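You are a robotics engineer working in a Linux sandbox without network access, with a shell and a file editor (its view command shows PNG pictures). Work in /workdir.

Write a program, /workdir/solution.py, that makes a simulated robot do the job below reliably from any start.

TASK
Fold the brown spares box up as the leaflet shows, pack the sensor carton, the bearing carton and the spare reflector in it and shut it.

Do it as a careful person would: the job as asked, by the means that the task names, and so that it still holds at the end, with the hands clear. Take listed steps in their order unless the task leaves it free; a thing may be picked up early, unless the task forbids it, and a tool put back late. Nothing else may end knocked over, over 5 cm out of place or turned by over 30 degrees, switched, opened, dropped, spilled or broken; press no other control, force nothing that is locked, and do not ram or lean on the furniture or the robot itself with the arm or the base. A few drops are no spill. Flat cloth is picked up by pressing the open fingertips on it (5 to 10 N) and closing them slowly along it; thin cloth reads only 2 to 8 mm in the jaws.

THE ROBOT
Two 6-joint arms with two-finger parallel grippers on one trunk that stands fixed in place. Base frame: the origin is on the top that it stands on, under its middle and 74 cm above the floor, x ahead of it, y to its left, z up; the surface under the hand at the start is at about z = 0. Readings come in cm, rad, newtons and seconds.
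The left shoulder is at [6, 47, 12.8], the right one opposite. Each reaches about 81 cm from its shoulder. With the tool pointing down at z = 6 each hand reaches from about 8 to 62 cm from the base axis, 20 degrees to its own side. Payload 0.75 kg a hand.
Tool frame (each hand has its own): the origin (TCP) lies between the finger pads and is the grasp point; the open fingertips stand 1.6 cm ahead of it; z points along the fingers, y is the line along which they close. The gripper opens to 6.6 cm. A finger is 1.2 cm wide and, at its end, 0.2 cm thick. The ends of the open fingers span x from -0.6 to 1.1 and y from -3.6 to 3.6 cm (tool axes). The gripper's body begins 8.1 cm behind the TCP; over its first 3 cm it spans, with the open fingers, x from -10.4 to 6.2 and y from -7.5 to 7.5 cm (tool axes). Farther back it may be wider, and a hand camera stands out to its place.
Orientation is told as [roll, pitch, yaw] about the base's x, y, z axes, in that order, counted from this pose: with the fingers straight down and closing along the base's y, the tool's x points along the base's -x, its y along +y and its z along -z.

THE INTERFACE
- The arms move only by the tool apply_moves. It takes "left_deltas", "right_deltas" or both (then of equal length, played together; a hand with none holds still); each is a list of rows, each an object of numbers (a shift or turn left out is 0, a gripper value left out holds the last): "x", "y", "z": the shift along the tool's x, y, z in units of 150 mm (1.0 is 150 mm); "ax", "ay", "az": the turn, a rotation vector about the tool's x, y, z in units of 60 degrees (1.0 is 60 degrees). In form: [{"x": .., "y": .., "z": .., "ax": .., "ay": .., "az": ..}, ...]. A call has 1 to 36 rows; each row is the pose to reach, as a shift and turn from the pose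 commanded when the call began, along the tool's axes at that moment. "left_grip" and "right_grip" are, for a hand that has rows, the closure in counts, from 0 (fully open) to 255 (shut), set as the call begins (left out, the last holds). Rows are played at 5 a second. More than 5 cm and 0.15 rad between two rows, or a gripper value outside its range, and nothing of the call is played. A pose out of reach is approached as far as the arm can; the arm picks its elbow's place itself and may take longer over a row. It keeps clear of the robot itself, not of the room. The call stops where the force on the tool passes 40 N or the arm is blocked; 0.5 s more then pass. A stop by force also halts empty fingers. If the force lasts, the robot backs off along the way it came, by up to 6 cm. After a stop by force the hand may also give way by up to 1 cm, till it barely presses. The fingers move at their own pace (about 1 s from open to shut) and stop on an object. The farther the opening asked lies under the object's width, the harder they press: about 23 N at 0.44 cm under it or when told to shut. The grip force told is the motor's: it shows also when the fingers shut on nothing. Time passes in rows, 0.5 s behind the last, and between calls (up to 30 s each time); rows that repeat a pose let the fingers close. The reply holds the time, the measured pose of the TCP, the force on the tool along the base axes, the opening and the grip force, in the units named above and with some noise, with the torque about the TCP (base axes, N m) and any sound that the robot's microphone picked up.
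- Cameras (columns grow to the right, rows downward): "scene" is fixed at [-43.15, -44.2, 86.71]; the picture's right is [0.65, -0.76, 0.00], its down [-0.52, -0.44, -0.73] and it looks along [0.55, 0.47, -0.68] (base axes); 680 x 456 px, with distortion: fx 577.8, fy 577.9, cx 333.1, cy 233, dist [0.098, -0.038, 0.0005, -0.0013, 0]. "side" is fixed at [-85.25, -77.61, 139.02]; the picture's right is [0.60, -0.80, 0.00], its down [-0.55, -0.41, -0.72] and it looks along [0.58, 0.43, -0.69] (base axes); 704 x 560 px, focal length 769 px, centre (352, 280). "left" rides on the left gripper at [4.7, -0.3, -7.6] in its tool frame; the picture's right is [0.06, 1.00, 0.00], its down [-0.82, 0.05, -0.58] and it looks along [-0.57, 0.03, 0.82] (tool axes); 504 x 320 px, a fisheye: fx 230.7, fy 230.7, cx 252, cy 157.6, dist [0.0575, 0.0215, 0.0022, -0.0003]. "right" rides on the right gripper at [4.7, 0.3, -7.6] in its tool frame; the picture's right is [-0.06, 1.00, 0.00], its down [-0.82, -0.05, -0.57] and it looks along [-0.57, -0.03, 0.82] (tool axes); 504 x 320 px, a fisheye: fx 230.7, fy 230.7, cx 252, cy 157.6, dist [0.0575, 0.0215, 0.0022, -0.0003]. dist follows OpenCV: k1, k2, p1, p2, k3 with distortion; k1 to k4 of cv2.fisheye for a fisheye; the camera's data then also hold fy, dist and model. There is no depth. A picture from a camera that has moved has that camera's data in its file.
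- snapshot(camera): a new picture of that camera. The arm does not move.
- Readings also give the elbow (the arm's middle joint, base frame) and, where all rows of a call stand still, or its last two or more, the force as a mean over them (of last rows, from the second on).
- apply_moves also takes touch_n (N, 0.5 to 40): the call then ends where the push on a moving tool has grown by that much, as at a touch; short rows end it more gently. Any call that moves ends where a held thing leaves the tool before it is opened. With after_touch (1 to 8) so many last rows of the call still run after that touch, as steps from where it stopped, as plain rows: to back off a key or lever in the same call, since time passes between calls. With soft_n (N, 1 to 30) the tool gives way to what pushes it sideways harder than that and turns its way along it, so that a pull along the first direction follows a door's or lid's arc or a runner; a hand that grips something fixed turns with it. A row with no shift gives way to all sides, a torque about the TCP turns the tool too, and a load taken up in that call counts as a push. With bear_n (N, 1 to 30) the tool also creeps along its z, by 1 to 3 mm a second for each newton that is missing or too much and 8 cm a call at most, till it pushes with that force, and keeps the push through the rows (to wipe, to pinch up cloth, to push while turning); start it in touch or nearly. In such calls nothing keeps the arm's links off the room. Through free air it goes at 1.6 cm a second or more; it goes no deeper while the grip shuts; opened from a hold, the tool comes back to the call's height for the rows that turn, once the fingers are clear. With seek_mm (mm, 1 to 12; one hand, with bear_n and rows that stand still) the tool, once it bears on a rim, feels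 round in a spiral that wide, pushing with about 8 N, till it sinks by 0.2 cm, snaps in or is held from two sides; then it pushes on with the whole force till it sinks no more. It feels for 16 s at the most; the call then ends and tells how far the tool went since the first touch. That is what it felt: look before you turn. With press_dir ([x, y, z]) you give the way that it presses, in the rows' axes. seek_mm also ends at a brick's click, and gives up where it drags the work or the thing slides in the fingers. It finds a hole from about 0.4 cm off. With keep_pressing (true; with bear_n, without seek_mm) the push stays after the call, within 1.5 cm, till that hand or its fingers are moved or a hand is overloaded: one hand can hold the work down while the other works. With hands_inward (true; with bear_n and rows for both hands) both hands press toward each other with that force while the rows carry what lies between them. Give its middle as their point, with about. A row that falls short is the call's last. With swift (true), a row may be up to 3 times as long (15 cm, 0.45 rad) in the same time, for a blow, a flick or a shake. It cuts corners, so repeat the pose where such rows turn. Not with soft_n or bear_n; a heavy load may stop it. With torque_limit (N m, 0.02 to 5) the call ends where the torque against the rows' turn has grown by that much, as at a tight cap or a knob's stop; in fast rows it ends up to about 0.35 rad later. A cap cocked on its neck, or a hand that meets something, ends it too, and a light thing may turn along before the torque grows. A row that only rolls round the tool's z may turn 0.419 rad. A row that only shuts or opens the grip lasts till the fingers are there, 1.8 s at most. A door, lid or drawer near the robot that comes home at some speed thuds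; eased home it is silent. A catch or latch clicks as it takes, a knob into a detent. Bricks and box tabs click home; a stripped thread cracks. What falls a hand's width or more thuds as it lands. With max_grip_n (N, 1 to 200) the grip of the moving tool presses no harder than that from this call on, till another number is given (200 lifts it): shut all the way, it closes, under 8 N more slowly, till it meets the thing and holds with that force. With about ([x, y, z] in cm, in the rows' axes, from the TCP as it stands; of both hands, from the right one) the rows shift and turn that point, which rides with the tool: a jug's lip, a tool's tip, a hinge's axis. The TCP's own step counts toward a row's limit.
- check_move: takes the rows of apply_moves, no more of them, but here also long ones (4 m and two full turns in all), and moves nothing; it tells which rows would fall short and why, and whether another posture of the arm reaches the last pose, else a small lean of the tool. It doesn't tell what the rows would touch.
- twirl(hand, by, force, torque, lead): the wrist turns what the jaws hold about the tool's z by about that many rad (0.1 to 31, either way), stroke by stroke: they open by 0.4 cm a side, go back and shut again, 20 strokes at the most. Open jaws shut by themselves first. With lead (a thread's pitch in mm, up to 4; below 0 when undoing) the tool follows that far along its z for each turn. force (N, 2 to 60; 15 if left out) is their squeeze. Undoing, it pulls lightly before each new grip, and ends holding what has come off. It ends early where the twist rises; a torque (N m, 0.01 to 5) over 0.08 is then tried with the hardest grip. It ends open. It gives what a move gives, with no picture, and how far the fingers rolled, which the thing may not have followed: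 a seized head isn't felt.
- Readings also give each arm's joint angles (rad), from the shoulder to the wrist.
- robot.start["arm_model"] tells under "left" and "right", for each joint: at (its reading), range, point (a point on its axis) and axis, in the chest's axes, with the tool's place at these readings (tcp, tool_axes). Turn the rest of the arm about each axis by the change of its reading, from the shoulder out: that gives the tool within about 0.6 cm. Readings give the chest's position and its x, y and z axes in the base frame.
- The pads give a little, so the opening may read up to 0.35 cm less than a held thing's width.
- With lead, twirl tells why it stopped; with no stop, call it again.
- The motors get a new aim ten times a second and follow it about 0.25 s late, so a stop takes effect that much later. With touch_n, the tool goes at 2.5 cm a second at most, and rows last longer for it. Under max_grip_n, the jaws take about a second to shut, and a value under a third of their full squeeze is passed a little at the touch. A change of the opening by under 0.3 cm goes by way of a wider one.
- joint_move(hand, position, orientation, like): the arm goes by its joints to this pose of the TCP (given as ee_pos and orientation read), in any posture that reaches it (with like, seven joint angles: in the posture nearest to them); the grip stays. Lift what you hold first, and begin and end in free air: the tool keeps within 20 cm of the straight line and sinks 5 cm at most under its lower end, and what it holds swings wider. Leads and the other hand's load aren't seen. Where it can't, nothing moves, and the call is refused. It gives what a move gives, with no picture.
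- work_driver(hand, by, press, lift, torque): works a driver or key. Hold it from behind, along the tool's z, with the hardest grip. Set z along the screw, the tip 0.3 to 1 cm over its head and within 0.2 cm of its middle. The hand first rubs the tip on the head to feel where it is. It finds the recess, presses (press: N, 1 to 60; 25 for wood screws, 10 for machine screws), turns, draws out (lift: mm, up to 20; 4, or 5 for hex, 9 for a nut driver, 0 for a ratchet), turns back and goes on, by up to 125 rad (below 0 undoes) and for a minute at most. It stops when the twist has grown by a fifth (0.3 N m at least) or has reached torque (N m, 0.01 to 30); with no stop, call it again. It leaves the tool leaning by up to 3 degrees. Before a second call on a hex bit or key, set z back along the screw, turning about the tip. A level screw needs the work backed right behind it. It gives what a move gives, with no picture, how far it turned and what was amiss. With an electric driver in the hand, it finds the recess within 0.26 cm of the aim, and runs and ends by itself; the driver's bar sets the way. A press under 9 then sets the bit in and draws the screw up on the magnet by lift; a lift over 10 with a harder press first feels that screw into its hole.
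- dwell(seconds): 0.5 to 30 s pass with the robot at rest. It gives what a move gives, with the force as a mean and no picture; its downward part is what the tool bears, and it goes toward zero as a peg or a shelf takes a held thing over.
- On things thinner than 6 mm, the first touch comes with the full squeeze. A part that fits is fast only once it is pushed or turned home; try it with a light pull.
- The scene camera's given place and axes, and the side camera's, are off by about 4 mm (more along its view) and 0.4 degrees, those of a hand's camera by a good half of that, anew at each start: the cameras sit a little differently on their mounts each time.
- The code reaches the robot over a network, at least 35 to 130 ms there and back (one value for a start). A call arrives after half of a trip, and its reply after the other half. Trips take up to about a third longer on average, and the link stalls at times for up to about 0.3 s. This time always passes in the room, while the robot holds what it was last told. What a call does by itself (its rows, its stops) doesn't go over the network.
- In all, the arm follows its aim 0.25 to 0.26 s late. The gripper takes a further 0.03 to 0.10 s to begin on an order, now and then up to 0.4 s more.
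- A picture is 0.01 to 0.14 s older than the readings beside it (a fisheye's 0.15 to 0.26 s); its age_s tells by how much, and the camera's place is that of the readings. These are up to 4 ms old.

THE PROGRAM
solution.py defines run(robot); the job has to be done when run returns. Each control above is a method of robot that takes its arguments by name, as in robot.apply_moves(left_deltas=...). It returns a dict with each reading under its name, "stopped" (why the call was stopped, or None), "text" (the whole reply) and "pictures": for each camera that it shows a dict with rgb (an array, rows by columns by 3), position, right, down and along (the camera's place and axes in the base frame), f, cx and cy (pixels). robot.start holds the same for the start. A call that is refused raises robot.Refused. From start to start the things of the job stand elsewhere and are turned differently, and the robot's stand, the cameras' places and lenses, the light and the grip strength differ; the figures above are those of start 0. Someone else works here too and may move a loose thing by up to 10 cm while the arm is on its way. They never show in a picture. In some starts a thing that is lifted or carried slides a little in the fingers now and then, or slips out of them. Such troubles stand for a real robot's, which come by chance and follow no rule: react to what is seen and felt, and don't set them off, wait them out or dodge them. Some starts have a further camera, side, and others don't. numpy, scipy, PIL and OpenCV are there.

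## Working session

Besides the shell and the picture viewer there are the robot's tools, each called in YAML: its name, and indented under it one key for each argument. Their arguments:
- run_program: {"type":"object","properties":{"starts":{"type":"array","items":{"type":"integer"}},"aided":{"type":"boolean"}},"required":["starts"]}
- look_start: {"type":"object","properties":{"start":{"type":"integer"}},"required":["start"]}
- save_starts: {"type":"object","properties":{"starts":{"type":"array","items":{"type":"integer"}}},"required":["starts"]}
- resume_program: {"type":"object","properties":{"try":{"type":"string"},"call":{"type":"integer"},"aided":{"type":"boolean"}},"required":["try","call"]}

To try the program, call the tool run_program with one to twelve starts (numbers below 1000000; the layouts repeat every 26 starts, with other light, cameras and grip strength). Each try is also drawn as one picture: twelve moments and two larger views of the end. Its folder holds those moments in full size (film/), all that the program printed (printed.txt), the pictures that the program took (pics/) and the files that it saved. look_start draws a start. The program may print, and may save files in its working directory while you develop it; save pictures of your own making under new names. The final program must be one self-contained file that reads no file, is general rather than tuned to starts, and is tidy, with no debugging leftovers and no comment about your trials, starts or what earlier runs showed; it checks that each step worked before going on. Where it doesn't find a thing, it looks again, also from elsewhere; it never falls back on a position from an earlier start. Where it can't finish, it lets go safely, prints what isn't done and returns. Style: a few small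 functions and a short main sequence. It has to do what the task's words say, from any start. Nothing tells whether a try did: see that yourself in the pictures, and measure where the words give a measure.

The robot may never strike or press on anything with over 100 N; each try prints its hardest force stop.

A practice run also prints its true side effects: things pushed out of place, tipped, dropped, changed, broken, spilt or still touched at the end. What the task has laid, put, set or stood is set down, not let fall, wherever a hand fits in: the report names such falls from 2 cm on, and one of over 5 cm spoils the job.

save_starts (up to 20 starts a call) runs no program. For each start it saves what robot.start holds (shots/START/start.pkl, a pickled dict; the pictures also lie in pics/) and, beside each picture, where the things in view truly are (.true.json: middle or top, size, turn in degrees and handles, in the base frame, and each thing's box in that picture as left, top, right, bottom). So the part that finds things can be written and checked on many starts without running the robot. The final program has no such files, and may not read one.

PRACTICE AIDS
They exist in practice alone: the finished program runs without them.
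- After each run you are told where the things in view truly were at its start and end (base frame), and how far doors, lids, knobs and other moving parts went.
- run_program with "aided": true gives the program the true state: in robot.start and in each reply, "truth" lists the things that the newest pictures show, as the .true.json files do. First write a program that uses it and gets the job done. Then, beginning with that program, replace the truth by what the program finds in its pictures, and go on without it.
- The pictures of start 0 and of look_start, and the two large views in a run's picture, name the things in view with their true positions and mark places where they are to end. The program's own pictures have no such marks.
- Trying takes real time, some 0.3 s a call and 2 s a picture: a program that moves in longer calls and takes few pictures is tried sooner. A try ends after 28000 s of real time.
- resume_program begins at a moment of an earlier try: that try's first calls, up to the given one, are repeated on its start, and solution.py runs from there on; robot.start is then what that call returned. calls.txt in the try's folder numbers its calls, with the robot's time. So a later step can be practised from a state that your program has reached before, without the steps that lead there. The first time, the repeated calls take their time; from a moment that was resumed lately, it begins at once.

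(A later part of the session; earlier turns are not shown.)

run_program:
  starts: [0,6]
  aided: true

```text
start 0: the program ran to its end; ended at 331 s after 145 calls; force stops 0; side effects: none; picture: runs/053_start0/film.png
truly, at the start (base frame, cm): brown spares box middle [19.5, -9.6, 0.2], turned -175.0 degrees; sensor carton middle [10.7, 32.7, 1.5], turned -14.0 degrees; brown spares box inside top [19.5, -9.7, 0.3], turned -175.0 degrees; bearing carton middle [8.3, 25.0, 1.4], turned -14.0 degrees; spare reflector middle [5.9, 17.4, 1.3], turned -21.0 degrees; orange wiper middle [35.2, 45.7, 1.9], its own corners [[25.3, 43.6, 2.6], [26.5, 51.3, 0.1], [45.1, 55.6, 0.1], [32.3, 41.2, 1.0]], 28% lying open; brown spares box lid flap middle [22.2, -39.7, 0.2], turned to 0.0 degrees (shut 90.0, open 0.0); brown spares box left lid wing middle [31.4, -29.5, 0.2], turned to 0.0 degrees (shut 90.0, open 0.0); blue t-shirt middle [57.2, 47.6, 4.6], its own corners (two of the hem, then the upper outer ends) [[47.3, 51.9, 0.2], [50.5, 50.0, 0.1], [47.5, 43.6, 3.1], [47.5, 45.1, 0.4]], the middle of its top edge [63.0, 45.4, 7.9], 13% lying open; brown spares box lid middle [21.3, -30.1, 0.2], turned to 0.0 degrees (shut 90.0, open 0.0); brown spares box left back ear middle [31.4, -19.0, 0.2], turned to 0.0 degrees (shut 90.0, open 0.0); brown spares box right lid wing middle [11.4, -31.3, 0.2], turned to 0.0 degrees (shut 90.0, open 0.0); brown spares box back wall middle [20.4, -20.1, 0.2], turned to -0.0 degrees (shut 90.0, open 0.0); spares tray middle [8.3, 25.0, 0.7], turned -17.0 degrees; brown spares box left side middle [30.5, -8.6, 0.2], turned to 0.0 degrees (shut 90.0, open 0.0); leaflet middle [48.7, -5.2, 13.3], turned -106.0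 degrees
truly, at the end (base frame, cm): brown spares box middle [20.7, -16.6, 0.2], turned -180.0 degrees; sensor carton middle [10.7, 32.7, 1.5], turned -14.0 degrees; brown spares box inside top [20.7, -16.8, 0.3], turned -180.0 degrees; bearing carton middle [8.3, 25.0, 1.4], turned -14.0 degrees; spare reflector middle [5.9, 17.4, 1.3], turned -21.0 degrees; brown spares box right side middle [11.5, -16.7, 2.5], turned to 76.9 degrees (shut 90.0, open 0.0); brown spares box left side middle [30.0, -16.6, 2.5], turned to 76.3 degrees (shut 90.0, open 0.0); brown spares box right back ear middle [11.6, -27.2, 2.5], turned to 0.2 degrees (shut 90.0, open 0.0); brown spares box back wall middle [20.8, -27.2, 0.2], turned to -0.0 degrees (shut 90.0, open 0.0); brown spares box left back ear middle [30.0, -27.1, 2.5], turned to 0.2 degrees (shut 90.0, open 0.0); brown spares box front wall middle [20.7, -6.1, 0.2], turned to 0.1 degrees (shut 90.0, open 0.0); brown spares box right front ear middle [11.5, -5.9, 2.5], turned to 0.1 degrees (shut 90.0, open 0.0); orange wiper middle [35.2, 45.7, 1.9], its own corners [[25.3, 43.6, 2.6], [26.5, 51.3, 0.1], [45.1, 55.6, 0.1], [32.3, 41.2, 1.0]], 28% lying open; brown spares box left front ear middle [29.9, -5.9, 2.5], turned to 0.1 degrees (shut 90.0, open 0.0); brown spares box wall top middle [20.7, -3.3, 0.2], turned to -0.1 degrees (shut 90.0, open 0.0); brown spares box lid middle [20.8, -37.3, 0.2], turned to 0.0 degrees (shut 90.0, open 0.0)
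truly, parts that move: brown spares box lid flap turns from 90 (shut) to 0 (open) degrees: 0 at the start, 0 to 0 on the way, 0 at the end; brown spares box left lid wing turns from 90 (shut) to 0 (open) degrees: 0 at the start, 0 to 0.1 on the way, 0.1 at the end; brown spares box lid turns from 90 (shut) to 0 (open) degrees: 0 at the start, -0.1 to 0.1 on the way, 0 at the end; brown spares box left back ear turns from 90 (shut) to 0 (open) degrees: 0 at the start, 0 to 0.3 on the way, 0.2 at the end; brown spares box right lid wing turns from 90 (shut) to 0 (open) degrees: 0 at the start, 0 to 0.1 on the way, 0.1 at the end; brown spares box back wall turns from 90 (shut) to 0 (open) degrees: -0 at the start, -0.7 to 0.2 on the way, -0 at the end; brown spares box left side turns from 90 (shut) to 0 (open) degrees: 0 at the start, 0 to 130.9 on the way, 76.3 at the end; brown spares box right back ear turns from 90 (shut) to 0 (open) degrees: 0 at the start, 0 to 0.3 on the way, 0.2 at the end

start 6: the program ran to its end; ended at 115 s after 71 calls; force stops 0; side effects: none; picture: runs/053_start6/film.png
truly, at the start (base frame, cm): brown spares box middle [11.3, -23.0, 0.2], turned -144.0 degrees; sensor carton middle [18.3, 10.1, 1.5], turned 109.0 degrees; brown spares box inside top [11.4, -23.2, 0.3], turned -144.0 degrees; bearing carton middle [26.0, 12.3, 1.4], turned 109.0 degrees; spare reflector middle [33.7, 14.5, 1.3], turned 102.0 degrees; spares tray middle [26.0, 12.3, 0.7], turned 106.0 degrees; brown spares box left front ear middle [13.8, -7.8, 0.2], turned to -0.0 degrees (shut 90.0, open 0.0); leaflet middle [50.0, -22.7, 13.3], turned -80.0 degrees; brown spares box left side middle [20.2, -16.5, 0.2], turned to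 0.0 degrees (shut 90.0, open 0.0); brown spares box left lid wing middle [31.8, -33.9, 0.2], turned to 0.0 degrees (shut 90.0, open 0.0); brown spares box left back ear middle [26.4, -24.9, 0.2], turned to 0.0 degrees (shut 90.0, open 0.0); brown spares box lid middle [23.5, -39.6, 0.2], turned to 0.0 degrees (shut 90.0, open 0.0); brown spares box lid flap middle [29.2, -47.3, 0.2], turned to 0.0 degrees (shut 90.0, open 0.0); brown spares box back wall middle [17.6, -31.5, 0.2], turned to -0.0 degrees (shut 90.0, open 0.0); brown spares box front wall middle [5.0, -14.5, 0.2], turned to -0.0 degrees (shut 90.0, open 0.0); brown spares box wall top middle [3.4, -12.3, 0.2], turned to -0.0 degrees (shut 90.0, open 0.0)
truly, at the end (base frame, cm): brown spares box middle [16.1, -19.1, 0.2], turned -169.0 degrees; sensor carton middle [18.3, 10.1, 1.5], turned 109.0 degrees; brown spares box inside top [16.2, -19.2, 0.3], turned -169.0 degrees; bearing carton middle [26.0, 12.3, 1.4], turned 109.0 degrees; spare reflector middle [33.7, 14.5, 1.3], turned 102.0 degrees; brown spares box left front ear middle [24.9, -6.4, 0.2], turned to 0.0 degrees (shut 90.0, open 0.0); brown spares box left side middle [27.0, -16.9, 0.2], turned to -0.0 degrees (shut 90.0, open 0.0); brown spares box front wall middle [14.1, -8.7, 0.2], turned to 0.0 degrees (shut 90.0, open 0.0); brown spares box wall top middle [13.6, -6.0, 0.2], turned to -0.0 degrees (shut 90.0, open 0.0); brown spares box inner wall middle [13.1, -3.4, 0.2], turned to -0.0 degrees (shut 90.0, open 0.0); spares tray middle [26.0, 12.3, 0.7], turned 106.0 degrees; brown spares box left lid wing middle [30.0, -37.7, 0.2], turned to 0.0 degrees (shut 90.0, open 0.0); brown spares box lid middle [20.1, -39.3, 0.2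], turned to 0.0 degrees (shut 90.0, open 0.0); brown spares box lid flap middle [21.9, -48.7, 0.2], turned to 0.0 degrees (shut 90.0, open 0.0); brown spares box left back ear middle [29.0, -27.3, 0.2], turned to 0.1 degrees (shut 90.0, open 0.0); leaflet middle [50.0, -22.7, 13.3], turned -80.0 degrees
truly, parts that move: brown spares box left front ear turns from 90 (shut) to 0 (open) degrees: -0 at the start, -0.1 to -0 on the way, 0 at the end; brown spares box left side turns from 90 (shut) to 0 (open) degrees: 0 at the start, 0 to 0 on the way, -0 at the end; brown spares box left lid wing turns from 90 (shut) to 0 (open) degrees: 0 at the start, 0 to 0 on the way, 0 at the end; brown spares box left back ear turns from 90 (shut) to 0 (open) degrees: 0 at the start, 0 to 0.1 on the way, 0.1 at the end; brown spares box lid turns from 90 (shut) to 0 (open) degrees: 0 at the start, 0 to 0 on the way, 0 at the end; brown spares box lid flap turns from 90 (shut) to 0 (open) degrees: 0 at the start, 0 to 0 on the way, 0 at the end; brown spares box back wall turns from 90 (shut) to 0 (open) degrees: -0 at the start, -0 to -0 on the way, -0 at the end; brown spares box front wall turns from 90 (shut) to 0 (open) degrees: -0 at the start, -0 to -0 on the way, 0 at the end
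Not done: placing the blank
```

```bash
cd /workdir; ./L '053*'
```

```text
== 053_start0
# 0 0 clear_hands [] 20:07:25
# 1 2 calibrate [{'right': [(array([ 20:07:27
C scene 222 1.0 [0.01 0.44 0.34] [0. 0. 0. 0. 0. 0.] [0. 0. 0. 0. 0. 0.]
C right 125 0.98 [-0.09  0.3   0.25] [ 10.  13.  -4.   4.   2. -22.] [ 0.  0. -0.  0.  0. -1.]
C right 142 0.93 [-0.23  0.05  0.21] [  4.   6.  -1.   7.  13. -28.] [-1. -1.  0. -2.  2.  0.]
C left 157 0.9 [-0.14 -0.17  0.14] [  1. -12.   7. -71. -21.  -8.] [ 0. -0.  0. -1. -0. -0.]
C left 138 1.0 [-0.02 -0.14 -0.02] [ 11. -13.   6. -71. -19.   2.] [ 3. -1. -1.  4. -1. -1.]
# 2 20 slide_blank [] 20:07:52
V 24 ok 302 0.99 [19.6 -9.7  5.1] [ 0.1 -0.1  0.1]
V 37 ok 278 1.0 [ 17.2 -17.1   0.9] [ 0.1 -0.1 -0.1]
# 3 37 calibrate [{'right': [(array([ 20:08:23
C scene 179 1.0 [ 0.13 -0.13 -0.05] [0. 0. 0. 0. 0. 0.] [0. 0. 0. 0. 0. 0.]
C right 78 0.98 [ 0.13 -0.06 -0.  ] [-10.   6.  -1.   4.  12. -41.] [-2. -0.  0. -3.  0.  1.]
C right 57 1.0 [ 0.12 -0.15 -0.01] [-11.   3.   1.   4.  13. -43.] [-1. -1. -1. -2.  0.  0.]
C right 76 1.0 [ 0.1  -0.21  0.  ] [-12.   1.   3.   4.  13. -42.] [-0. -0.  0.  3.  1.  3.]
C right 116 0.82 [ 0.14 -0.21  0.04] [-12.   2.   2.   2.  14. -42.] [-1.  0.  1. -3.  2.  2.]
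C left 159 1.0 [ 0.23 -0.27 -0.11] [ 16. -10.   3. -75. -16.   8.] [-1. -1.  1. -3.  2.  0.]
C left 108 0.93 [ 0.27 -0.29 -0.18] [ 19.  -9.   2. -79. -15.  11.] [ 0. -1. -0. -4. -0. -4.]
C left 85 0.81 [ 0.27 -0.3  -0.19] [ 20.  -9.   1. -80. -16.  11.] [ 2. -1. -1. -0. -1. -3.]
# 4 64 fold_up [('side', 1)] 20:09:03
V 68 ok 275 1.0 [ 17.3 -17.3   0.7] [ 0.2 -0.3 -0.3] S+=0/0
V 100 ok 266 0.99 [ 16.4 -17.3  -1.8] [ 0.2 -0.3  0.2] S+=78/76
# 5 100 carry [(20.2, -16.8, 0)] 20:10:38
V 109 ok 268 0.98 [ 20.4 -17.   -0.2] [ 0.2 -0.3 -0.2]
# 6 109 fold_up [('side', -1)] 20:10:48
V 113 ok 272 0.98 [ 20.4 -17.   -0.1] [ 0.2 -0.3 -0.1] S-=1/0
V 145 ok 272 0.95 [ 20.9 -17.    0. ] [ 0.2 -0.4  0. ] S-=78/77
# 7 145 carry [(20.2, -16.8, 0)] 20:12:24
# 8 145 fold_ear [('front ear', 1)] 20:12:24
== 053_start6
# 0 0 clear_hands [] 20:07:26
# 1 3 calibrate [{'right': [(array([ 20:07:31
C scene 172 0.97 [ 0.32 -0.06  0.89] [0. 0. 0. 0. 0. 0.] [0. 0. 0. 0. 0. 0.]
C right 93 0.99 [-0.27 -0.19  0.6 ] [  5.   9.  -4. -53.  52. -39.] [ 0.  0. -0. -1.  1. -1.]
C right 92 1.0 [-0.44 -0.29  0.53] [ -1.   7.  -0. -48.  55. -47.] [-0.  0.  0. -1.  1. -1.]
C left 157 0.99 [-0.17 -0.03  0.47] [ -7.  16. -11.  27.  14. -74.] [-0.  0. -0.  1.  0. -2.]
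C left 64 1.0 [-0.1   0.    0.43] [ -4.  16. -12.  29.  15. -73.] [ 1. -0. -1.  1. -1. -2.]
# 2 21 slide_blank [] 20:07:55
V 25 ok 244 0.98 [ 11.2 -23.1  36.5] [-0.1 -0.1  0.5]
!! FAILED 31 a pose is out of reach ['park:187', 'over:182', 'go:168', 'move:484']
!! FAILED 34 a pose is out of reach ['park:187', 'over:182', 'go:168', 'move:484']
!! FAILED 39 a pose is out of reach ['park:187', 'over:182', 'go:168', 'move:484']
!! FAILED 41 a pose is out of reach ['<lambda>:940', 'back_off:176', 'go:168', 'move:484']
!! FAILED 41 a pose is out of reach ['park:187', 'over:182', 'go:168', 'move:484']
!! FAILED 45 a pose is out of reach ['park:187', 'over:182', 'go:168', 'move:484']
!! FAILED 47 a pose is out of reach ['<lambda>:940', 'back_off:176', 'go:168', 'move:484']
!! FAILED 47 a pose is out of reach ['park:187', 'over:182', 'go:168', 'move:484']
!! FAILED 51 a pose is out of reach ['park:187', 'over:182', 'go:168', 'move:484']
!! FAILED 51 a pose is out of reach ['<lambda>:939', 'back_off:176', 'go:168', 'move:484']
!! FAILED 52 a pose is out of reach ['<lambda>:940', 'back_off:176', 'go:168', 'move:484']
!! FAILED 52 a pose is out of reach ['park:187', 'over:182', 'go:168', 'move:484']
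!! FAILED 56 a pose is out of reach ['park:187', 'over:182', 'go:168', 'move:484']
!! FAILED 56 a pose is out of reach ['<lambda>:939', 'back_off:176', 'go:168', 'move:484']
!! FAILED 57 a pose is out of reach ['<lambda>:940', 'back_off:176', 'go:168', 'move:484']
!! FAILED 57 a pose is out of reach ['park:187', 'over:182', 'go:168', 'move:484']
!! FAILED 61 a pose is out of reach ['park:187', 'over:182', 'go:168', 'move:484']
!! FAILED 61 a pose is out of reach ['<lambda>:939', 'back_off:176', 'go:168', 'move:484']
!! FAILED 62 a pose is out of reach ['<lambda>:940', 'back_off:176', 'go:168', 'move:484']
!! FAILED 62 a pose is out of reach ['park:187', 'over:182', 'go:168', 'move:484']
## GAVE UP
!! FAILED 66 a pose is out of reach ['<lambda>:939', 'back_off:176', 'go:168', 'move:484']
!! FAILED 67 a pose is out of reach ['<lambda>:940', 'back_off:176', 'go:168', 'move:484']
!! FAILED 67 a pose is out of reach ['park:187', 'over:182', 'go:168', 'move:484']
```

```bash
cd /workdir; ls; wc -l src/*; cat mk; cat src/a_arm.py src/b_hand.py
```

```text
C
L
dev
lg
lg2
mk
pics
runs
shots
solution.py
src
start0
tab.py
   91 src/a_arm.py
  102 src/b_hand.py
  264 src/c_eye.py
   86 src/d_job.py
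  381 src/e_fold.py
    1 src/f_pack.py
   58 src/g_main.py
   76 src/z_dev.py
 1059 total
#!/usr/bin/env python3
"""mk [final] | mk UNTIL [RUNFOLDER STEP] [+exp]"""
import sys,pickle,glob
a=[x for x in sys.argv[1:] if x[0]!='+']; src=''.join(open(f).read() for f in sorted(glob.glob('/workdir/src/[a-y]_*.py')))
if a[:1]!=['final']:
    res=None
    if len(a)>1:
        f=open(glob.glob(f'/workdir/runs/{a[1]}')[0]+'/dat.pkl','rb')
        while True:
            d=pickle.load(f)
            if d[0]==int(a[2]): res=pickle.dumps(d); print('resume at call',d[1]); break
    src+=open('/workdir/src/z_dev.py').read()+''.join(open(f'/workdir/dev/{x[1:]}.py').read() for x in sys.argv[1:] if x[0]=='+')+f'UNTIL={a[0] if a else 99}\nRESUME={res!r}\n'
open('/workdir/solution.py','w').write(src); compile(src,'s','exec')
"""Folds the spares box as its leaflet shows, packs the three spares and shuts the lid.

Lengths are in cm, forces in N, joint angles in rad and all other angles in degrees.
"""
import re

import cv2
import numpy as np
from scipy.spatial.transform import Rotation

X, Y, Z = np.eye(3)
DOWN = np.diag([-1.0, 1.0, -1.0])


class Failed(Exception):
    """A step didn't work out."""


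def cos(a):
    return np.cos(np.radians(a))


def sin(a):
    return np.sin(np.radians(a))


def turned(vector):
    return cv2.Rodrigues(np.asarray(vector, float))[0]


def turn_of(R):
    return Rotation.from_matrix(R).as_rotvec()


def rx(a):
    return turned(np.radians(a) * X)


def ry(a):
    return turned(np.radians(a) * Y)


def rz(a):
    return turned(np.radians(a) * Z)


# ---------------------------------------------------------------------------------------------- the arms

SHOULDER = {'left': np.array([6.0, 47.0, 12.8]), 'right': np.array([6.0, -47.0, 12.8])}
UPPER, BEND, FORE, HAND = np.hypot(6, 30), np.arctan2(6, 30), 30.0, 19.97
LOWEST, HIGHEST = np.array([-3, -1.78, 0.3, -3, 0.1, -3.05]), np.array([3, 1.2, 3.05, 3, 2.17, 3.05])
TIP, OPEN = np.array([0.3, 0.0, 1.6]), 6.6
STIFFNESS = np.array([65, 180, 130, 65, 125, 10.0])
SAG, FRICTION, LOAD_FRICTION, PLAY = np.array([[0, 13.7, 6.4, 31, 21.7, 0], [4.5, 1.9, 0, 3.4, 2, 5.6],
                                               [0, 7.1, 9.6, 7.4, 5.9, 0], [3, 0, 0, 6, 3, 2]]) / 1000


def links(q):
    """Upper arm, forearm, tool axes and joint axes at these joint angles."""
    waist = turned(q[0] * Z)
    elbow = waist @ turned((q[1] + q[2]) * Y)
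    rolled = elbow @ turned(q[3] * Z)
    R = rolled @ turned(q[4] * Y) @ turned(q[5] * Z)
    axes = np.array([Z, waist @ Y, waist @ Y, elbow @ Z, rolled @ Y, R @ Z])
    return UPPER * waist @ turned((q[1] + BEND) * Y) @ Z, FORE * elbow @ Z, R, axes


def forward(side, q):
    upper, fore, R, _ = links(q)
    return SHOULDER[side] + upper + fore + HAND * R @ Z, R


def inverse(side, p, R):
    wrist = p - HAND * R @ Z - SHOULDER[side]
    fold = np.arccos(np.clip((wrist @ wrist - UPPER ** 2 - FORE ** 2) / (2 * UPPER * FORE), -1, 1))
    waist = np.arctan2(wrist[1], wrist[0])
    lean = np.arctan2(np.hypot(*wrist[:2]), wrist[2]) - np.arctan2(FORE * np.sin(fold), UPPER + FORE * np.cos(fold))
    M = (turned(waist * Z) @ turned((lean + fold) * Y)).T @ R
    return np.array([waist, lean - BEND, fold + BEND, np.arctan2(M[1, 2], M[0, 2]),
                     np.arccos(np.clip(M[2, 2], -1, 1)), np.arctan2(M[2, 1], -M[2, 0])])


def lead(q, way, wrench):
    """How far the soft joints must be aimed past q to stand there, moving this way and pushing so."""
    upper, fore, R, axes = links(q)
    beyond = np.outer([1, 1, 0, 0, 0, 0], upper), np.outer([1, 1, 1, 0, 0, 0], fore)
    weight = (np.cross(beyond[0] / 30 + beyond[1] / 31.5 + R @ [-0.03, 0, 0.214], -Z) * axes).sum(1)
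    torque = np.cross(axes, sum(beyond) + R @ (HAND * Z + TIP)) @ wrench[:3] / 100 + axes @ wrench[3:]
    return torque / STIFFNESS - SAG * weight + way * (PLAY + FRICTION + LOAD_FRICTION * np.abs(weight))


def pose(tip, R=np.eye(3), finger=0.0, push=(0, 0, 0)):
    """A pose of the fingertips' middle, turned by R from straight down, with the wrench it exerts.

    The point that stands at tip and pushes lies finger cm along the tool's y."""
    R = R @ DOWN
    return np.array(tip, float) - finger * R @ Y, R, np.r_[push, np.cross(finger * R @ Y, push) / 100]


def between(a, b, share):
    return a[0] + share * (b[0] - a[0]), a[1] @ turned(share * turn_of(a[1].T @ b[1])), a[2] + share * (b[2] - a[2])


class Hand:
    """One arm. Poses are true ones: its joint offsets, sag and friction are made up for."""

    def __init__(self, job, side):
        self.job, self.side, self.way, self.wrench = job, side, np.zeros(6), np.zeros(6)
        self.read(job.robot.start)
        self.aim, self.q = (self.told[0] + 0.55 * Z, self.told[1]), self.joints()

    def read(self, reply):
        R = Rotation.from_euler('xyz', reply[self.side + '_orientation']).as_matrix() @ DOWN
        self.told = np.array(reply[self.side + '_ee_pos'], float), R
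        self.gap, self.squeeze = reply[self.side + '_opening'], reply[self.side + '_grasp_force']

    def joints(self):
        return inverse(self.side, *self.told) - PLAY * self.way

    def offset(self):
        return self.job.belief.state[OFFSET[self.side]]

    def tip(self, finger=0):
        """Where the middle of the fingertips is, or (+1, -1) one of them."""
        p, R = forward(self.side, self.joints() + self.offset())
        return p + R @ (TIP + finger * self.gap / 2 * Y)

    def goal(self):
        p, R = forward(self.side, self.q + self.offset())
        return p + R @ TIP, R, self.wrench

    def solve(self, goal):
        return inverse(self.side, goal[0] - goal[1] @ TIP, goal[1]) - self.offset()

    def reaches(self, goal, margin=0.0):
        q = self.solve(goal)
        return ((LOWEST + margin < q) & (q < HIGHEST - margin)).all()

    def rows(self, goals):
        """The rows of one call that lead through these poses."""
        (p0, R0), rows = self.aim, []
        for goal in goals:
            q = self.solve(goal)
            self.way, self.q, self.wrench = np.clip(self.way + (q - self.q) / 0.004, -1, 1), q, goal[2]
            p, R = forward(self.side, q + lead(q, self.way, self.wrench))
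            shift, turn = p - self.aim[0], turn_of(self.aim[1].T @ R)
            share = 1 / max(1, np.linalg.norm(shift) / 4.8, np.linalg.norm(turn) / 0.145)
            self.aim = p, R = self.aim[0] + share * shift, self.aim[1] @ turned(share * turn)
            row = np.r_[R0.T @ (p - p0) / 15, turn_of(R0.T @ R) / np.radians(60)]
            rows.append(dict(zip(('x', 'y', 'z', 'ax', 'ay', 'az'), row.tolist())))
        return rows

    def halted(self):
        """A stop has set the motors' aim to where the arm is."""
        self.aim, self.q, self.wrench = self.told, self.joints(), np.zeros(6)

    def settle(self):
        """In free air, the readings tell what the motors aim at."""
        self.q = self.joints()
        self.aim = forward(self.side, self.q + lead(self.q, self.way, np.zeros(6)))

    def go(self, *goals, **how):
        """Moves through the poses; a long roll takes the way round that the wrist allows."""
        goals = list(goals or [self.goal()])
        q = self.solve(goals[0])
        if abs(q[5] - self.q[5]) > 2:
            goals.insert(0, ((self.goal()[0] + goals[0][0]) / 2, links((q + self.q) / 2)[2], self.wrench))
        return self.job.move({self: goals}, **how)

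    def grip(self, gap, squeeze=200, rows=4):
        """Opens or shuts the jaws where they are."""
        self.go(*[self.goal()] * rows, gap=gap, squeeze=squeeze)

    def back_off(self, distance, **how):
        tip, R, _ = self.goal()
        self.go((tip - distance * R @ Z, R, np.zeros(6)), **how)

    def over(self, goal, height, **how):
        """Travels at this height at least to above the pose, and down to it."""
        ends = [(np.r_[tip[:2], max(tip[2], height)], R, np.zeros(6)) for tip, R, _ in (self.goal(), goal)]
        if self.goal()[0][2] < height - 1:
            self.go(ends[0])
        self.go(ends[1], goal, **how)

    def park(self):
        if np.linalg.norm(self.goal()[0] - PARK[self.side][0]) > 4:
            self.over(PARK[self.side], 20)
            self.settle()


PARK = {'left': pose([32, 45, 22]), 'right': pose([27, -40, 24], rz(20))}
```

```bash
cd /workdir; cat src/c_eye.py src/d_job.py
```

```text
# ---------------------------------------------------------------------------------------------- the box's shape
# The box's frame lies in the middle of its floor, with the front wall toward +y and the lid toward -y.

CARD = 0.3


def blank():
    """Per panel: its parent, the flat way outward over its crease, how far out that lies, and its outline."""
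    def whole(*half):
        return list(half) + [(-x, y) for x, y in half[::-1]]

    panels = {'floor': (None, Y, -8.15, whole((8.65, 8.15), (8.65, -8.15))),
              'front': ('floor', Y, 8.15, whole((8.65, 12.95), (8.65, 8.15))),
              'top': ('front', Y, 12.95, whole((8.4, 13.65), (8.4, 12.95))),
              'inner': ('top', Y, 13.65, whole((8.15, 18.35), (8.4, 13.65))),
              'back': (None, -Y, 8.15, whole((8.65, -8.15), (8.65, -12.95))),
              'lid': ('back', -Y, 12.95, whole((8.25, -12.95), (8.25, -28.25))),
              'flap': ('lid', -Y, 28.25, whole((7.7, -28.25), (6.5, -32.25)))}
    for s in (1, -1):
        for name, parent, way, crease, outline in (
                ('side', 'floor', s * X, 8.65, [(8.65, 7.8), (13.45, 7.8), (13.45, -7.8), (8.65, -7.8)]),
                ('front ear', ('side', s), Y, 7.8, [(8.95, 7.8), (8.95, 13.8), (12.2, 13.8), (13.3, 11.8), (13.3, 7.8)]),
                ('back ear', ('side', s), -Y, 7.8, [(8.95, -7.8), (13.3, -7.8), (13.3, -11.3), (12.2, -13.2), (8.95, -13.2)]),
                ('tab', 'inner', Y, 18.35, [(3.1, 18.35), (3.3, 18.6), (6.3, 18.6), (6.5, 18.35)]),
                ('wing', 'lid', s * X, 8.25, [(8.25, -13.45), (9.3, -13.85), (10.3, -14.9), (11.3, -16.4),
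                                              (12.17, -18), (12.17, -26.1), (8.25, -27.65)])):
            panels[name, s] = parent, way, crease, [(s * x, y) for x, y in outline[::s]]
    return panels


def walls(outline):
    """The half spaces (normal, distance) that bound a flat panel."""
    corners = np.pad(outline, ((0, 0), (0, 1)))
    normals = np.cross(Z, np.roll(corners, -1, 0) - corners)
    normals /= np.linalg.norm(normals, axis=1)[:, None]
    return np.r_[normals, [Z, -Z]], np.r_[(normals * corners).sum(1), CARD, 0]


def rims():
    """Points along the upper and lower rim of all panels: panel, place, normal of the cut, normal of the face."""
    points = []
    for i, (_, _, _, outline) in enumerate(PANELS.values()):
        for a, b, normal in zip(np.array(outline), np.roll(outline, -1, 0), WALLS[i][0]):
            n = int(np.linalg.norm(b - a) / 0.6)
            points += [(i, np.r_[a + (b - a) * (k + 0.5) / n, z], normal, face)
                       for k in range(n) for z, face in ((CARD, Z), (0, -Z))]
    return [np.array(column) for column in zip(*points)]


PANELS = blank()
WALLS = [walls(panel[3]) for panel in PANELS.values()]
RIM_PANEL, RIM_POINT, RIM_CUT, RIM_FACE = rims()
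FOLD = {name: 3 + i for i, name in enumerate(PANELS)}


def frames(state):
    """Rotations and shifts that take each flat panel to its place; state is x, y, yaw and the fold angles."""
    placed = {None: (rz(state[2]), np.r_[state[:2], 0])}
    for name, (parent, way, crease, _) in PANELS.items():
        R, t = placed[parent]
        fold, hinge = turned(np.radians(state[FOLD[name]]) * np.array([way[1], -way[0], 0])), crease * way + CARD / 2 * Z
        placed[name] = R @ fold, t + R @ (hinge - fold @ hinge)
    return [np.array(column) for column in zip(*(placed[name] for name in PANELS))]


def covered(state, eye, rays):
    """Which of these rays from the eye meet the box."""
    hit = np.zeros(len(rays), bool)
    for R, t, (normals, distances) in zip(*frames(state), WALLS):
        normals = normals @ R.T
        rate = normals @ rays.T + 1e-9
        reach = (distances - normals @ (eye - t))[:, None] / rate
        hit |= np.where(rate < 0, reach, 0).max(0) < np.where(rate > 0, reach, np.inf).min(0)
    return hit


def silhouette(state, eye):
    """The rim points that the eye sees against the background, their places, and the ways along and outward."""
    R, t = (part[RIM_PANEL] for part in frames(state))
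    point, cut, face = (np.einsum('nij,nj->ni', R, v) for v in (RIM_POINT, RIM_CUT, RIM_FACE))
    ray, along = point + t - eye, np.cross(cut, face)
    out = np.cross(along, ray)
    out *= (np.sign((out * (cut + face)).sum(1)) / np.linalg.norm(out, axis=1))[:, None]
    i = np.flatnonzero((ray * cut).sum(1) * (ray * face).sum(1) < 0)
    for gap in (0.05, 0.5):
        i = i[~covered(state, eye, ray[i] + gap * out[i])]
    return i, (point + t)[i], along[i], out[i]


# ---------------------------------------------------------------------------------------------- seeing

def project(picture, camera, points):
    """Pixels of base-frame points, for a camera (place, axes) with the picture's lens."""
    x, y, z = np.moveaxis((points - camera[0]) @ camera[1], -1, 0)
    k = picture.get('dist', np.zeros(5))
    if picture.get('model') == 'fisheye':
        r = np.hypot(x, y) + 1e-9
        a = np.arctan2(r, z)
        u, v = np.array([x, y]) * a * np.polyval([k[3], k[2], k[1], k[0], 1], a * a) / r
    else:
        x, y = np.clip([x / z, y / z], -1, 1)
        r = x * x + y * y
        u, v = np.array([x, y]) * np.polyval([k[4], k[1], k[0], 1], r)
        u, v = u + 2 * k[2] * x * y + k[3] * (r + 2 * x * x), v + 2 * k[3] * x * y + k[2] * (r + 2 * y * y)
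    return np.stack([picture['cx'] + picture['f'] * u, picture['cy'] + picture.get('fy', picture['f']) * v], -1)


def sample(image, pixels):
    return cv2.remap(image, pixels.astype(np.float32), None, cv2.INTER_LINEAR)


def card_and_bench(picture):
    """Per pixel the redness, and +1 for card, -1 for the green bench, 0 for anything else."""
    r, g, b = cv2.split(cv2.GaussianBlur(picture['rgb'].astype(np.float32), (0, 0), 0.8))
    light = r + g + b + 30
    red, warm = (r - g) / light, (r - b) / light
    greenish = (red < -0.02) & (g > b)
    bench_red, bench_warm = (np.median(red[greenish]), np.median(warm[greenish])) if greenish.mean() > 0.02 else (-0.06, 0)
    card = (red > bench_red + 0.04) & ((warm > bench_warm + 0.06) | (r > 248)) & (light > 170)
    return red, card.astype(np.float32) - ((red < bench_red + 0.03) & (light > 140))


def find_edges(picture, camera, state, reach):
    """For the silhouette's points: rim index, pixel of the card's edge within reach, its normal; and how many
    points the picture contradicts."""
    red, kind = picture['kinds']
    i, points, along, out = silhouette(state, camera[0])
    pixel = project(picture, camera, points)
    normal = (project(picture, camera, points + 0.05 * along) - pixel)[:, ::-1] * [1, -1]
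    outward = np.sign(((project(picture, camera, points + 0.05 * out) - pixel) * normal).sum(1))
    normal *= (outward / np.linalg.norm(normal, axis=1))[:, None]
    steps = np.arange(-reach - 4, reach + 4.1, 0.5)
    red, kind = (sample(image, pixel[:, None] + steps[:, None] * normal[:, None]) for image in (red, kind))
    score = (red[:, 5:-11] - red[:, 11:-5]) * (kind[:, 1:-15] > 0.5) * (kind[:, 15:-1] < -0.5)
    best = (score / (1 + (steps[8:-8] / reach) ** 2)).argmax(1)
    ramp = np.take_along_axis(red, best[:, None] + np.arange(1, 16), 1)
    ramp = (ramp - ramp[:, -1:]) / (ramp[:, :1] - ramp[:, -1:] + 1e-9)
    edge = pixel + (steps[best] + 0.25 + ramp.clip(0, 1).sum(1) / 2)[:, None] * normal
    found, middle = score.max(1) > 0.02, len(steps) // 2
    return i[found], edge[found], normal[found], ((kind[:, middle - 8] < -0.5) | (kind[:, middle + 8] > 0.5)).sum()


SHAPE = 3 + len(PANELS)
MOUNT = {name: slice(SHAPE + 6 * i, SHAPE + 6 * i + 6) for i, name in enumerate(('left', 'right', 'scene'))}
OFFSET = {name: slice(SHAPE + 18 + 6 * i, SHAPE + 24 + 6 * i) for i, name in enumerate(('left', 'right'))}
SLACK = slice(SHAPE + 30, SHAPE + 36)


class Belief:
    """A Kalman filter over the box's place and folds, the cameras' mounts and the arms' joint offsets."""

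    def __init__(self):
        spread = np.r_[np.zeros(SHAPE), np.repeat([0.07, 0.004, 0.07, 0.004, 0.5, 0.008], 3), np.full(12, 0.035), np.zeros(6)]
        self.state, self.spread = np.zeros(len(spread)), np.diag(spread ** 2)

    def doubt(self, index, spread):
        """Forgets all about these values but their mean."""
        index = np.arange(len(self.state))[index]
        self.spread[index, :] = self.spread[:, index] = 0
        self.spread[index, index] = np.square(spread)

    def camera(self, picture, state=None):
        """Where the picture's camera truly was: place and axes."""
        state, name = self.state if state is None else state, picture['name']
        place, axes, R = picture['position'], np.c_[picture['right'], picture['down'], picture['along']], np.eye(3)
        if name in SHOULDER:
            told_p, told_R = picture['told']
            p, R = forward(name, picture['joints'] + state[OFFSET[name]] + state[SLACK])
            place, axes = p + R @ told_R.T @ (place - told_p), R @ told_R.T @ axes
        return place + R @ state[MOUNT[name]][:3], axes @ turned(state[MOUNT[name]][3:])

    def seat_camera(self, picture):
        """Finds how a hand's camera sits on its mount from the corners of the open fingertips."""
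        camera = self.camera(picture, np.zeros_like(self.state))
        p, R = forward(picture['name'], picture['joints'])
        x, y = np.mgrid[-0.7:0.71:0.02, -0.7:0.71:0.02]
        wedge = 1 - ((y > 0) & (x < -0.24 * y)).astype(np.float32)
        x, y = np.mgrid[-1.4:1.41:0.02, -1.4:1.41:0.02]
        rows, shifts = [], []
        for s in (1, -1):
            corner = np.array([0.9, 3.32 * s, 1.6])
            patch = p + (corner + np.stack([x, s * y, 0 * x], -1)) @ R.T
            match = cv2.matchTemplate(sample(picture['rgb'].mean(2, np.float32), project(picture, camera, patch)),
                                      wedge, cv2.TM_CCOEFF_NORMED)
            if match.max() < 0.9:
                return False
            ray = corner - R.T @ (camera[0] - p)
            rows += [[-1, 0, ray[0] / ray[2]], [0, -1, ray[1] / ray[2]]]
            shifts += list((np.array(np.unravel_index(match.argmax(), match.shape)) * 0.02 - 0.7) * [1, s])
        self.state[MOUNT[picture['name']]][:3] = np.linalg.lstsq(rows, shifts, rcond=None)[0]
        return True

    def search(self, pictures, yaws):
        """Puts the box, folded as believed, where it explains these pictures best."""
        x, y = np.mgrid[-25:60, -75:45]
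        bench, best = np.stack([x, y, 0 * x], -1), -np.inf
        views = [(c[0], sample(p['kinds'][1], project(p, c, bench))) for p in pictures for c in [self.camera(p)]]
        trial = self.state.copy()
        trial[:2] = np.round(trial[:2])
        for trial[2] in yaws:
            score = sum(cv2.filter2D(kind - 0.2 * (kind > 0), -1, covered(trial, eye, bench.reshape(-1, 3) - eye).reshape(x.shape).astype(np.float32),
                                     anchor=(int(trial[1]) + 75, int(trial[0]) + 25), borderType=cv2.BORDER_CONSTANT)
                        for eye, kind in views)
            score[(x < 0) | (x > 35)] = -np.inf
            if score.max() > best:
                best, self.state[:3] = score.max(), (x.flat[score.argmax()], y.flat[score.argmax()], trial[2])

    def scan(self, pictures, fold, angles):
        """Sets a fold to that of the angles at which its edges show best; the believed one wins a tie."""
        believed, scores = self.state[FOLD[fold]], []
        for self.state[FOLD[fold]] in angles:
            edges = [find_edges(picture, self.camera(picture), self.state, 3) for picture in pictures]
            scores.append(sum(len(found) - wrong for found, _, _, wrong in edges))
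        self.state[FOLD[fold]] = angles[np.argmax(scores - np.abs(np.array(angles) - believed) / 20)]

    def fit(self, pictures, reaches=(16, 8, 4, 3)):
        """Takes the pictures' edges in. Gives how many agree, and their share of those that can be judged."""
        self.state[SLACK] = 0
        self.doubt(SLACK, [0.003, 0.003, 0.003, 0.005, 0.004, 0.006])
        free = np.flatnonzero(np.diag(self.spread) > 0)
        prior, known = self.state[free], np.linalg.inv(self.spread[np.ix_(free, free)])
        nudges = np.diag(np.sqrt(np.diag(self.spread)) / 1000)[free]

        def misses(state):
            R, t = frames(state)
            points = np.einsum('nij,nj->ni', R[RIM_PANEL], RIM_POINT) + t[RIM_PANEL]
            return np.concatenate([((project(picture, self.camera(picture, state), points[i]) - edge) * normal).sum(1)
                                   for picture, (i, edge, normal, _) in zip(pictures, edges)])

        for reach in reaches:
            edges = [find_edges(picture, self.camera(picture), self.state, reach) for picture in pictures]
            miss, step = misses(self.state), np.zeros(len(free))
            slope = np.array([(misses(self.state + nudge) - miss) / nudge.sum() for nudge in nudges]).T
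            for scale in np.geomspace(reach, max(reach / 6, 1.2), 8):
                weight = 0.3 / scale / (1 + ((miss + slope @ step) / scale) ** 2) ** 2
                total = known + slope.T * weight @ slope
                step = np.linalg.solve(total, known @ (prior - self.state[free]) - slope.T * weight @ miss)
            self.state[free] += step
        self.spread[np.ix_(free, free)] = np.linalg.inv(total)
        agree = (np.abs(miss + slope @ step) < 2).sum()
        return agree, agree / max(agree + sum(edge[3] for edge in edges), 1)

    def track(self, pictures, unsure):
        """Follows the box in new pictures, and searches for it if it has gone. Tells whether it was found."""
        state, spread = self.state, self.spread
        for lost in (False, True):
            self.state = state.copy()
            if lost:
                self.search(pictures, state[2] + np.arange(-60, 61, 5))
            for scanned in (False, True):
                self.spread = spread.copy()
                self.state[SHAPE:] = state[SHAPE:]
                self.doubt(slice(0, SHAPE), np.r_[1.5, 1.5, 6, np.where(self.state[3:SHAPE] > 3, 4, 0)])
                self.doubt([FOLD[fold] for fold in unsure], 4 if scanned else 20)
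                agree, share = self.fit(pictures, (6, 4, 3) if scanned else (16, 8, 4))
                for fold in () if scanned else unsure:
                    self.state[FOLD[fold]] = state[FOLD[fold]]
                    self.scan(pictures, fold, unsure[fold])
            if agree > 30 and share > 0.75:
                return True
        self.state, self.spread = state, spread
        return False


class Job:
    """The robot, its two hands and what is known of the box."""

    def __init__(self, robot):
        self.robot, self.belief, self.clicks = robot, Belief(), 0
        self.left, self.right = Hand(self, 'left'), Hand(self, 'right')

    def take(self, reply):
        self.left.read(reply)
        self.right.read(reply)
        self.clicks += sum(line.count('click') for line in reply['text'].split('\n') if line.startswith('heard'))
        return reply

    def wait(self, seconds):
        self.take(self.robot.dwell(seconds=seconds))

    def move(self, goals, step=2.5, turn=0.1, gap=None, squeeze=200):
        """Leads the hands through their poses in step. Tells whether all that they held stayed in the jaws."""
        paths = {hand: [hand.goal()] for hand in goals}
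        for ends in zip(*goals.values()):
            legs = [(path, path[-1], end) for path, end in zip(paths.values(), ends)]
            n = max(int(np.linalg.norm(change) / most) + 1 for _, a, b in legs
                    for change, most in ((b[0] - a[0], step), (turn_of(a[1].T @ b[1]), turn), (b[2] - a[2], 3)))
            for path, a, b in legs:
                path += [between(a, b, (k + 1) / n) for k in range(n)]
        if not all(hand.reaches(goal) for hand in goals for goal in goals[hand]):
            raise Failed('a pose is out of reach')
        grips = {} if gap is None else {hand.side + '_grip': round(255 * (1 - gap / OPEN)) for hand in goals}
        done, kept = 1, True
        while done < len(path):
            rows = {hand.side + '_deltas': hand.rows(paths[hand][done:done + 36]) for hand in goals}
            reply = self.take(self.robot.apply_moves(**rows, **grips, **({'max_grip_n': squeeze} if grips else {})))
            done += 36
            if reply['stopped'] or 'short by' in reply['text']:
                for hand in goals:
                    hand.halted()
                if 'left the tool' not in reply['text']:
                    raise Failed(reply['stopped'] or 'a move fell short')
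                row = re.search(r'stopped in row (\d+)', reply['text'])
                done, kept = done - 36 + int(row[1]) if row else done, False
        return kept

    def angle(self, fold):
        return self.belief.state[FOLD[fold]]

    def expect(self, angles):
        for fold, angle in angles.items():
            self.belief.state[FOLD[fold]] = angle

    def place(self):
        return self.belief.state[:3].copy()

    def at(self, tip, R=np.eye(3), finger=0.0, push=(0, 0, 0), place=None):
        """A pose given in the frame of the box, where it is or at another place (x, y, yaw)."""
        x, y, yaw = self.place() if place is None else place
        return pose(rz(yaw) @ tip + [x, y, 0], rz(yaw) @ R, finger, rz(yaw) @ push)

    def in_box(self, point):
        x, y, yaw = self.place()
        return rz(-yaw) @ (point - np.array([x, y, 0]))

    def picture(self, hand=None):
        """A new picture of a hand's camera, or of the scene camera."""
        name = hand.side if hand else 'scene'
        picture = dict(self.robot.snapshot(camera=name)['pictures'][name], name=name)
        if hand:
            picture.update(told=hand.told, joints=hand.joints())
        return dict(picture, kinds=card_and_bench(picture))

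    def view(self, hand, goal, height=0):
        """A picture from this pose, with the jaws open and the arm at rest."""
        hand.over(goal, height, gap=OPEN)
        self.wait(0.5)
        hand.settle()
        return self.picture(hand)

    def look(self, hand, tip, R, unsure=None):
        """Finds the box anew from a pose in its frame; unsure gives the angles that some folds may have."""
        for rise in (0, 0, 6, 12):
            before = self.place()
            pictures = [self.view(hand, self.at(tip + rise * Z, R), tip[2]), self.picture()]
            if self.belief.track(pictures, unsure or {}) and (np.abs(self.place() - before) < [3, 3, 12]).all():
                return
        raise Failed('the box was not recognised')
```

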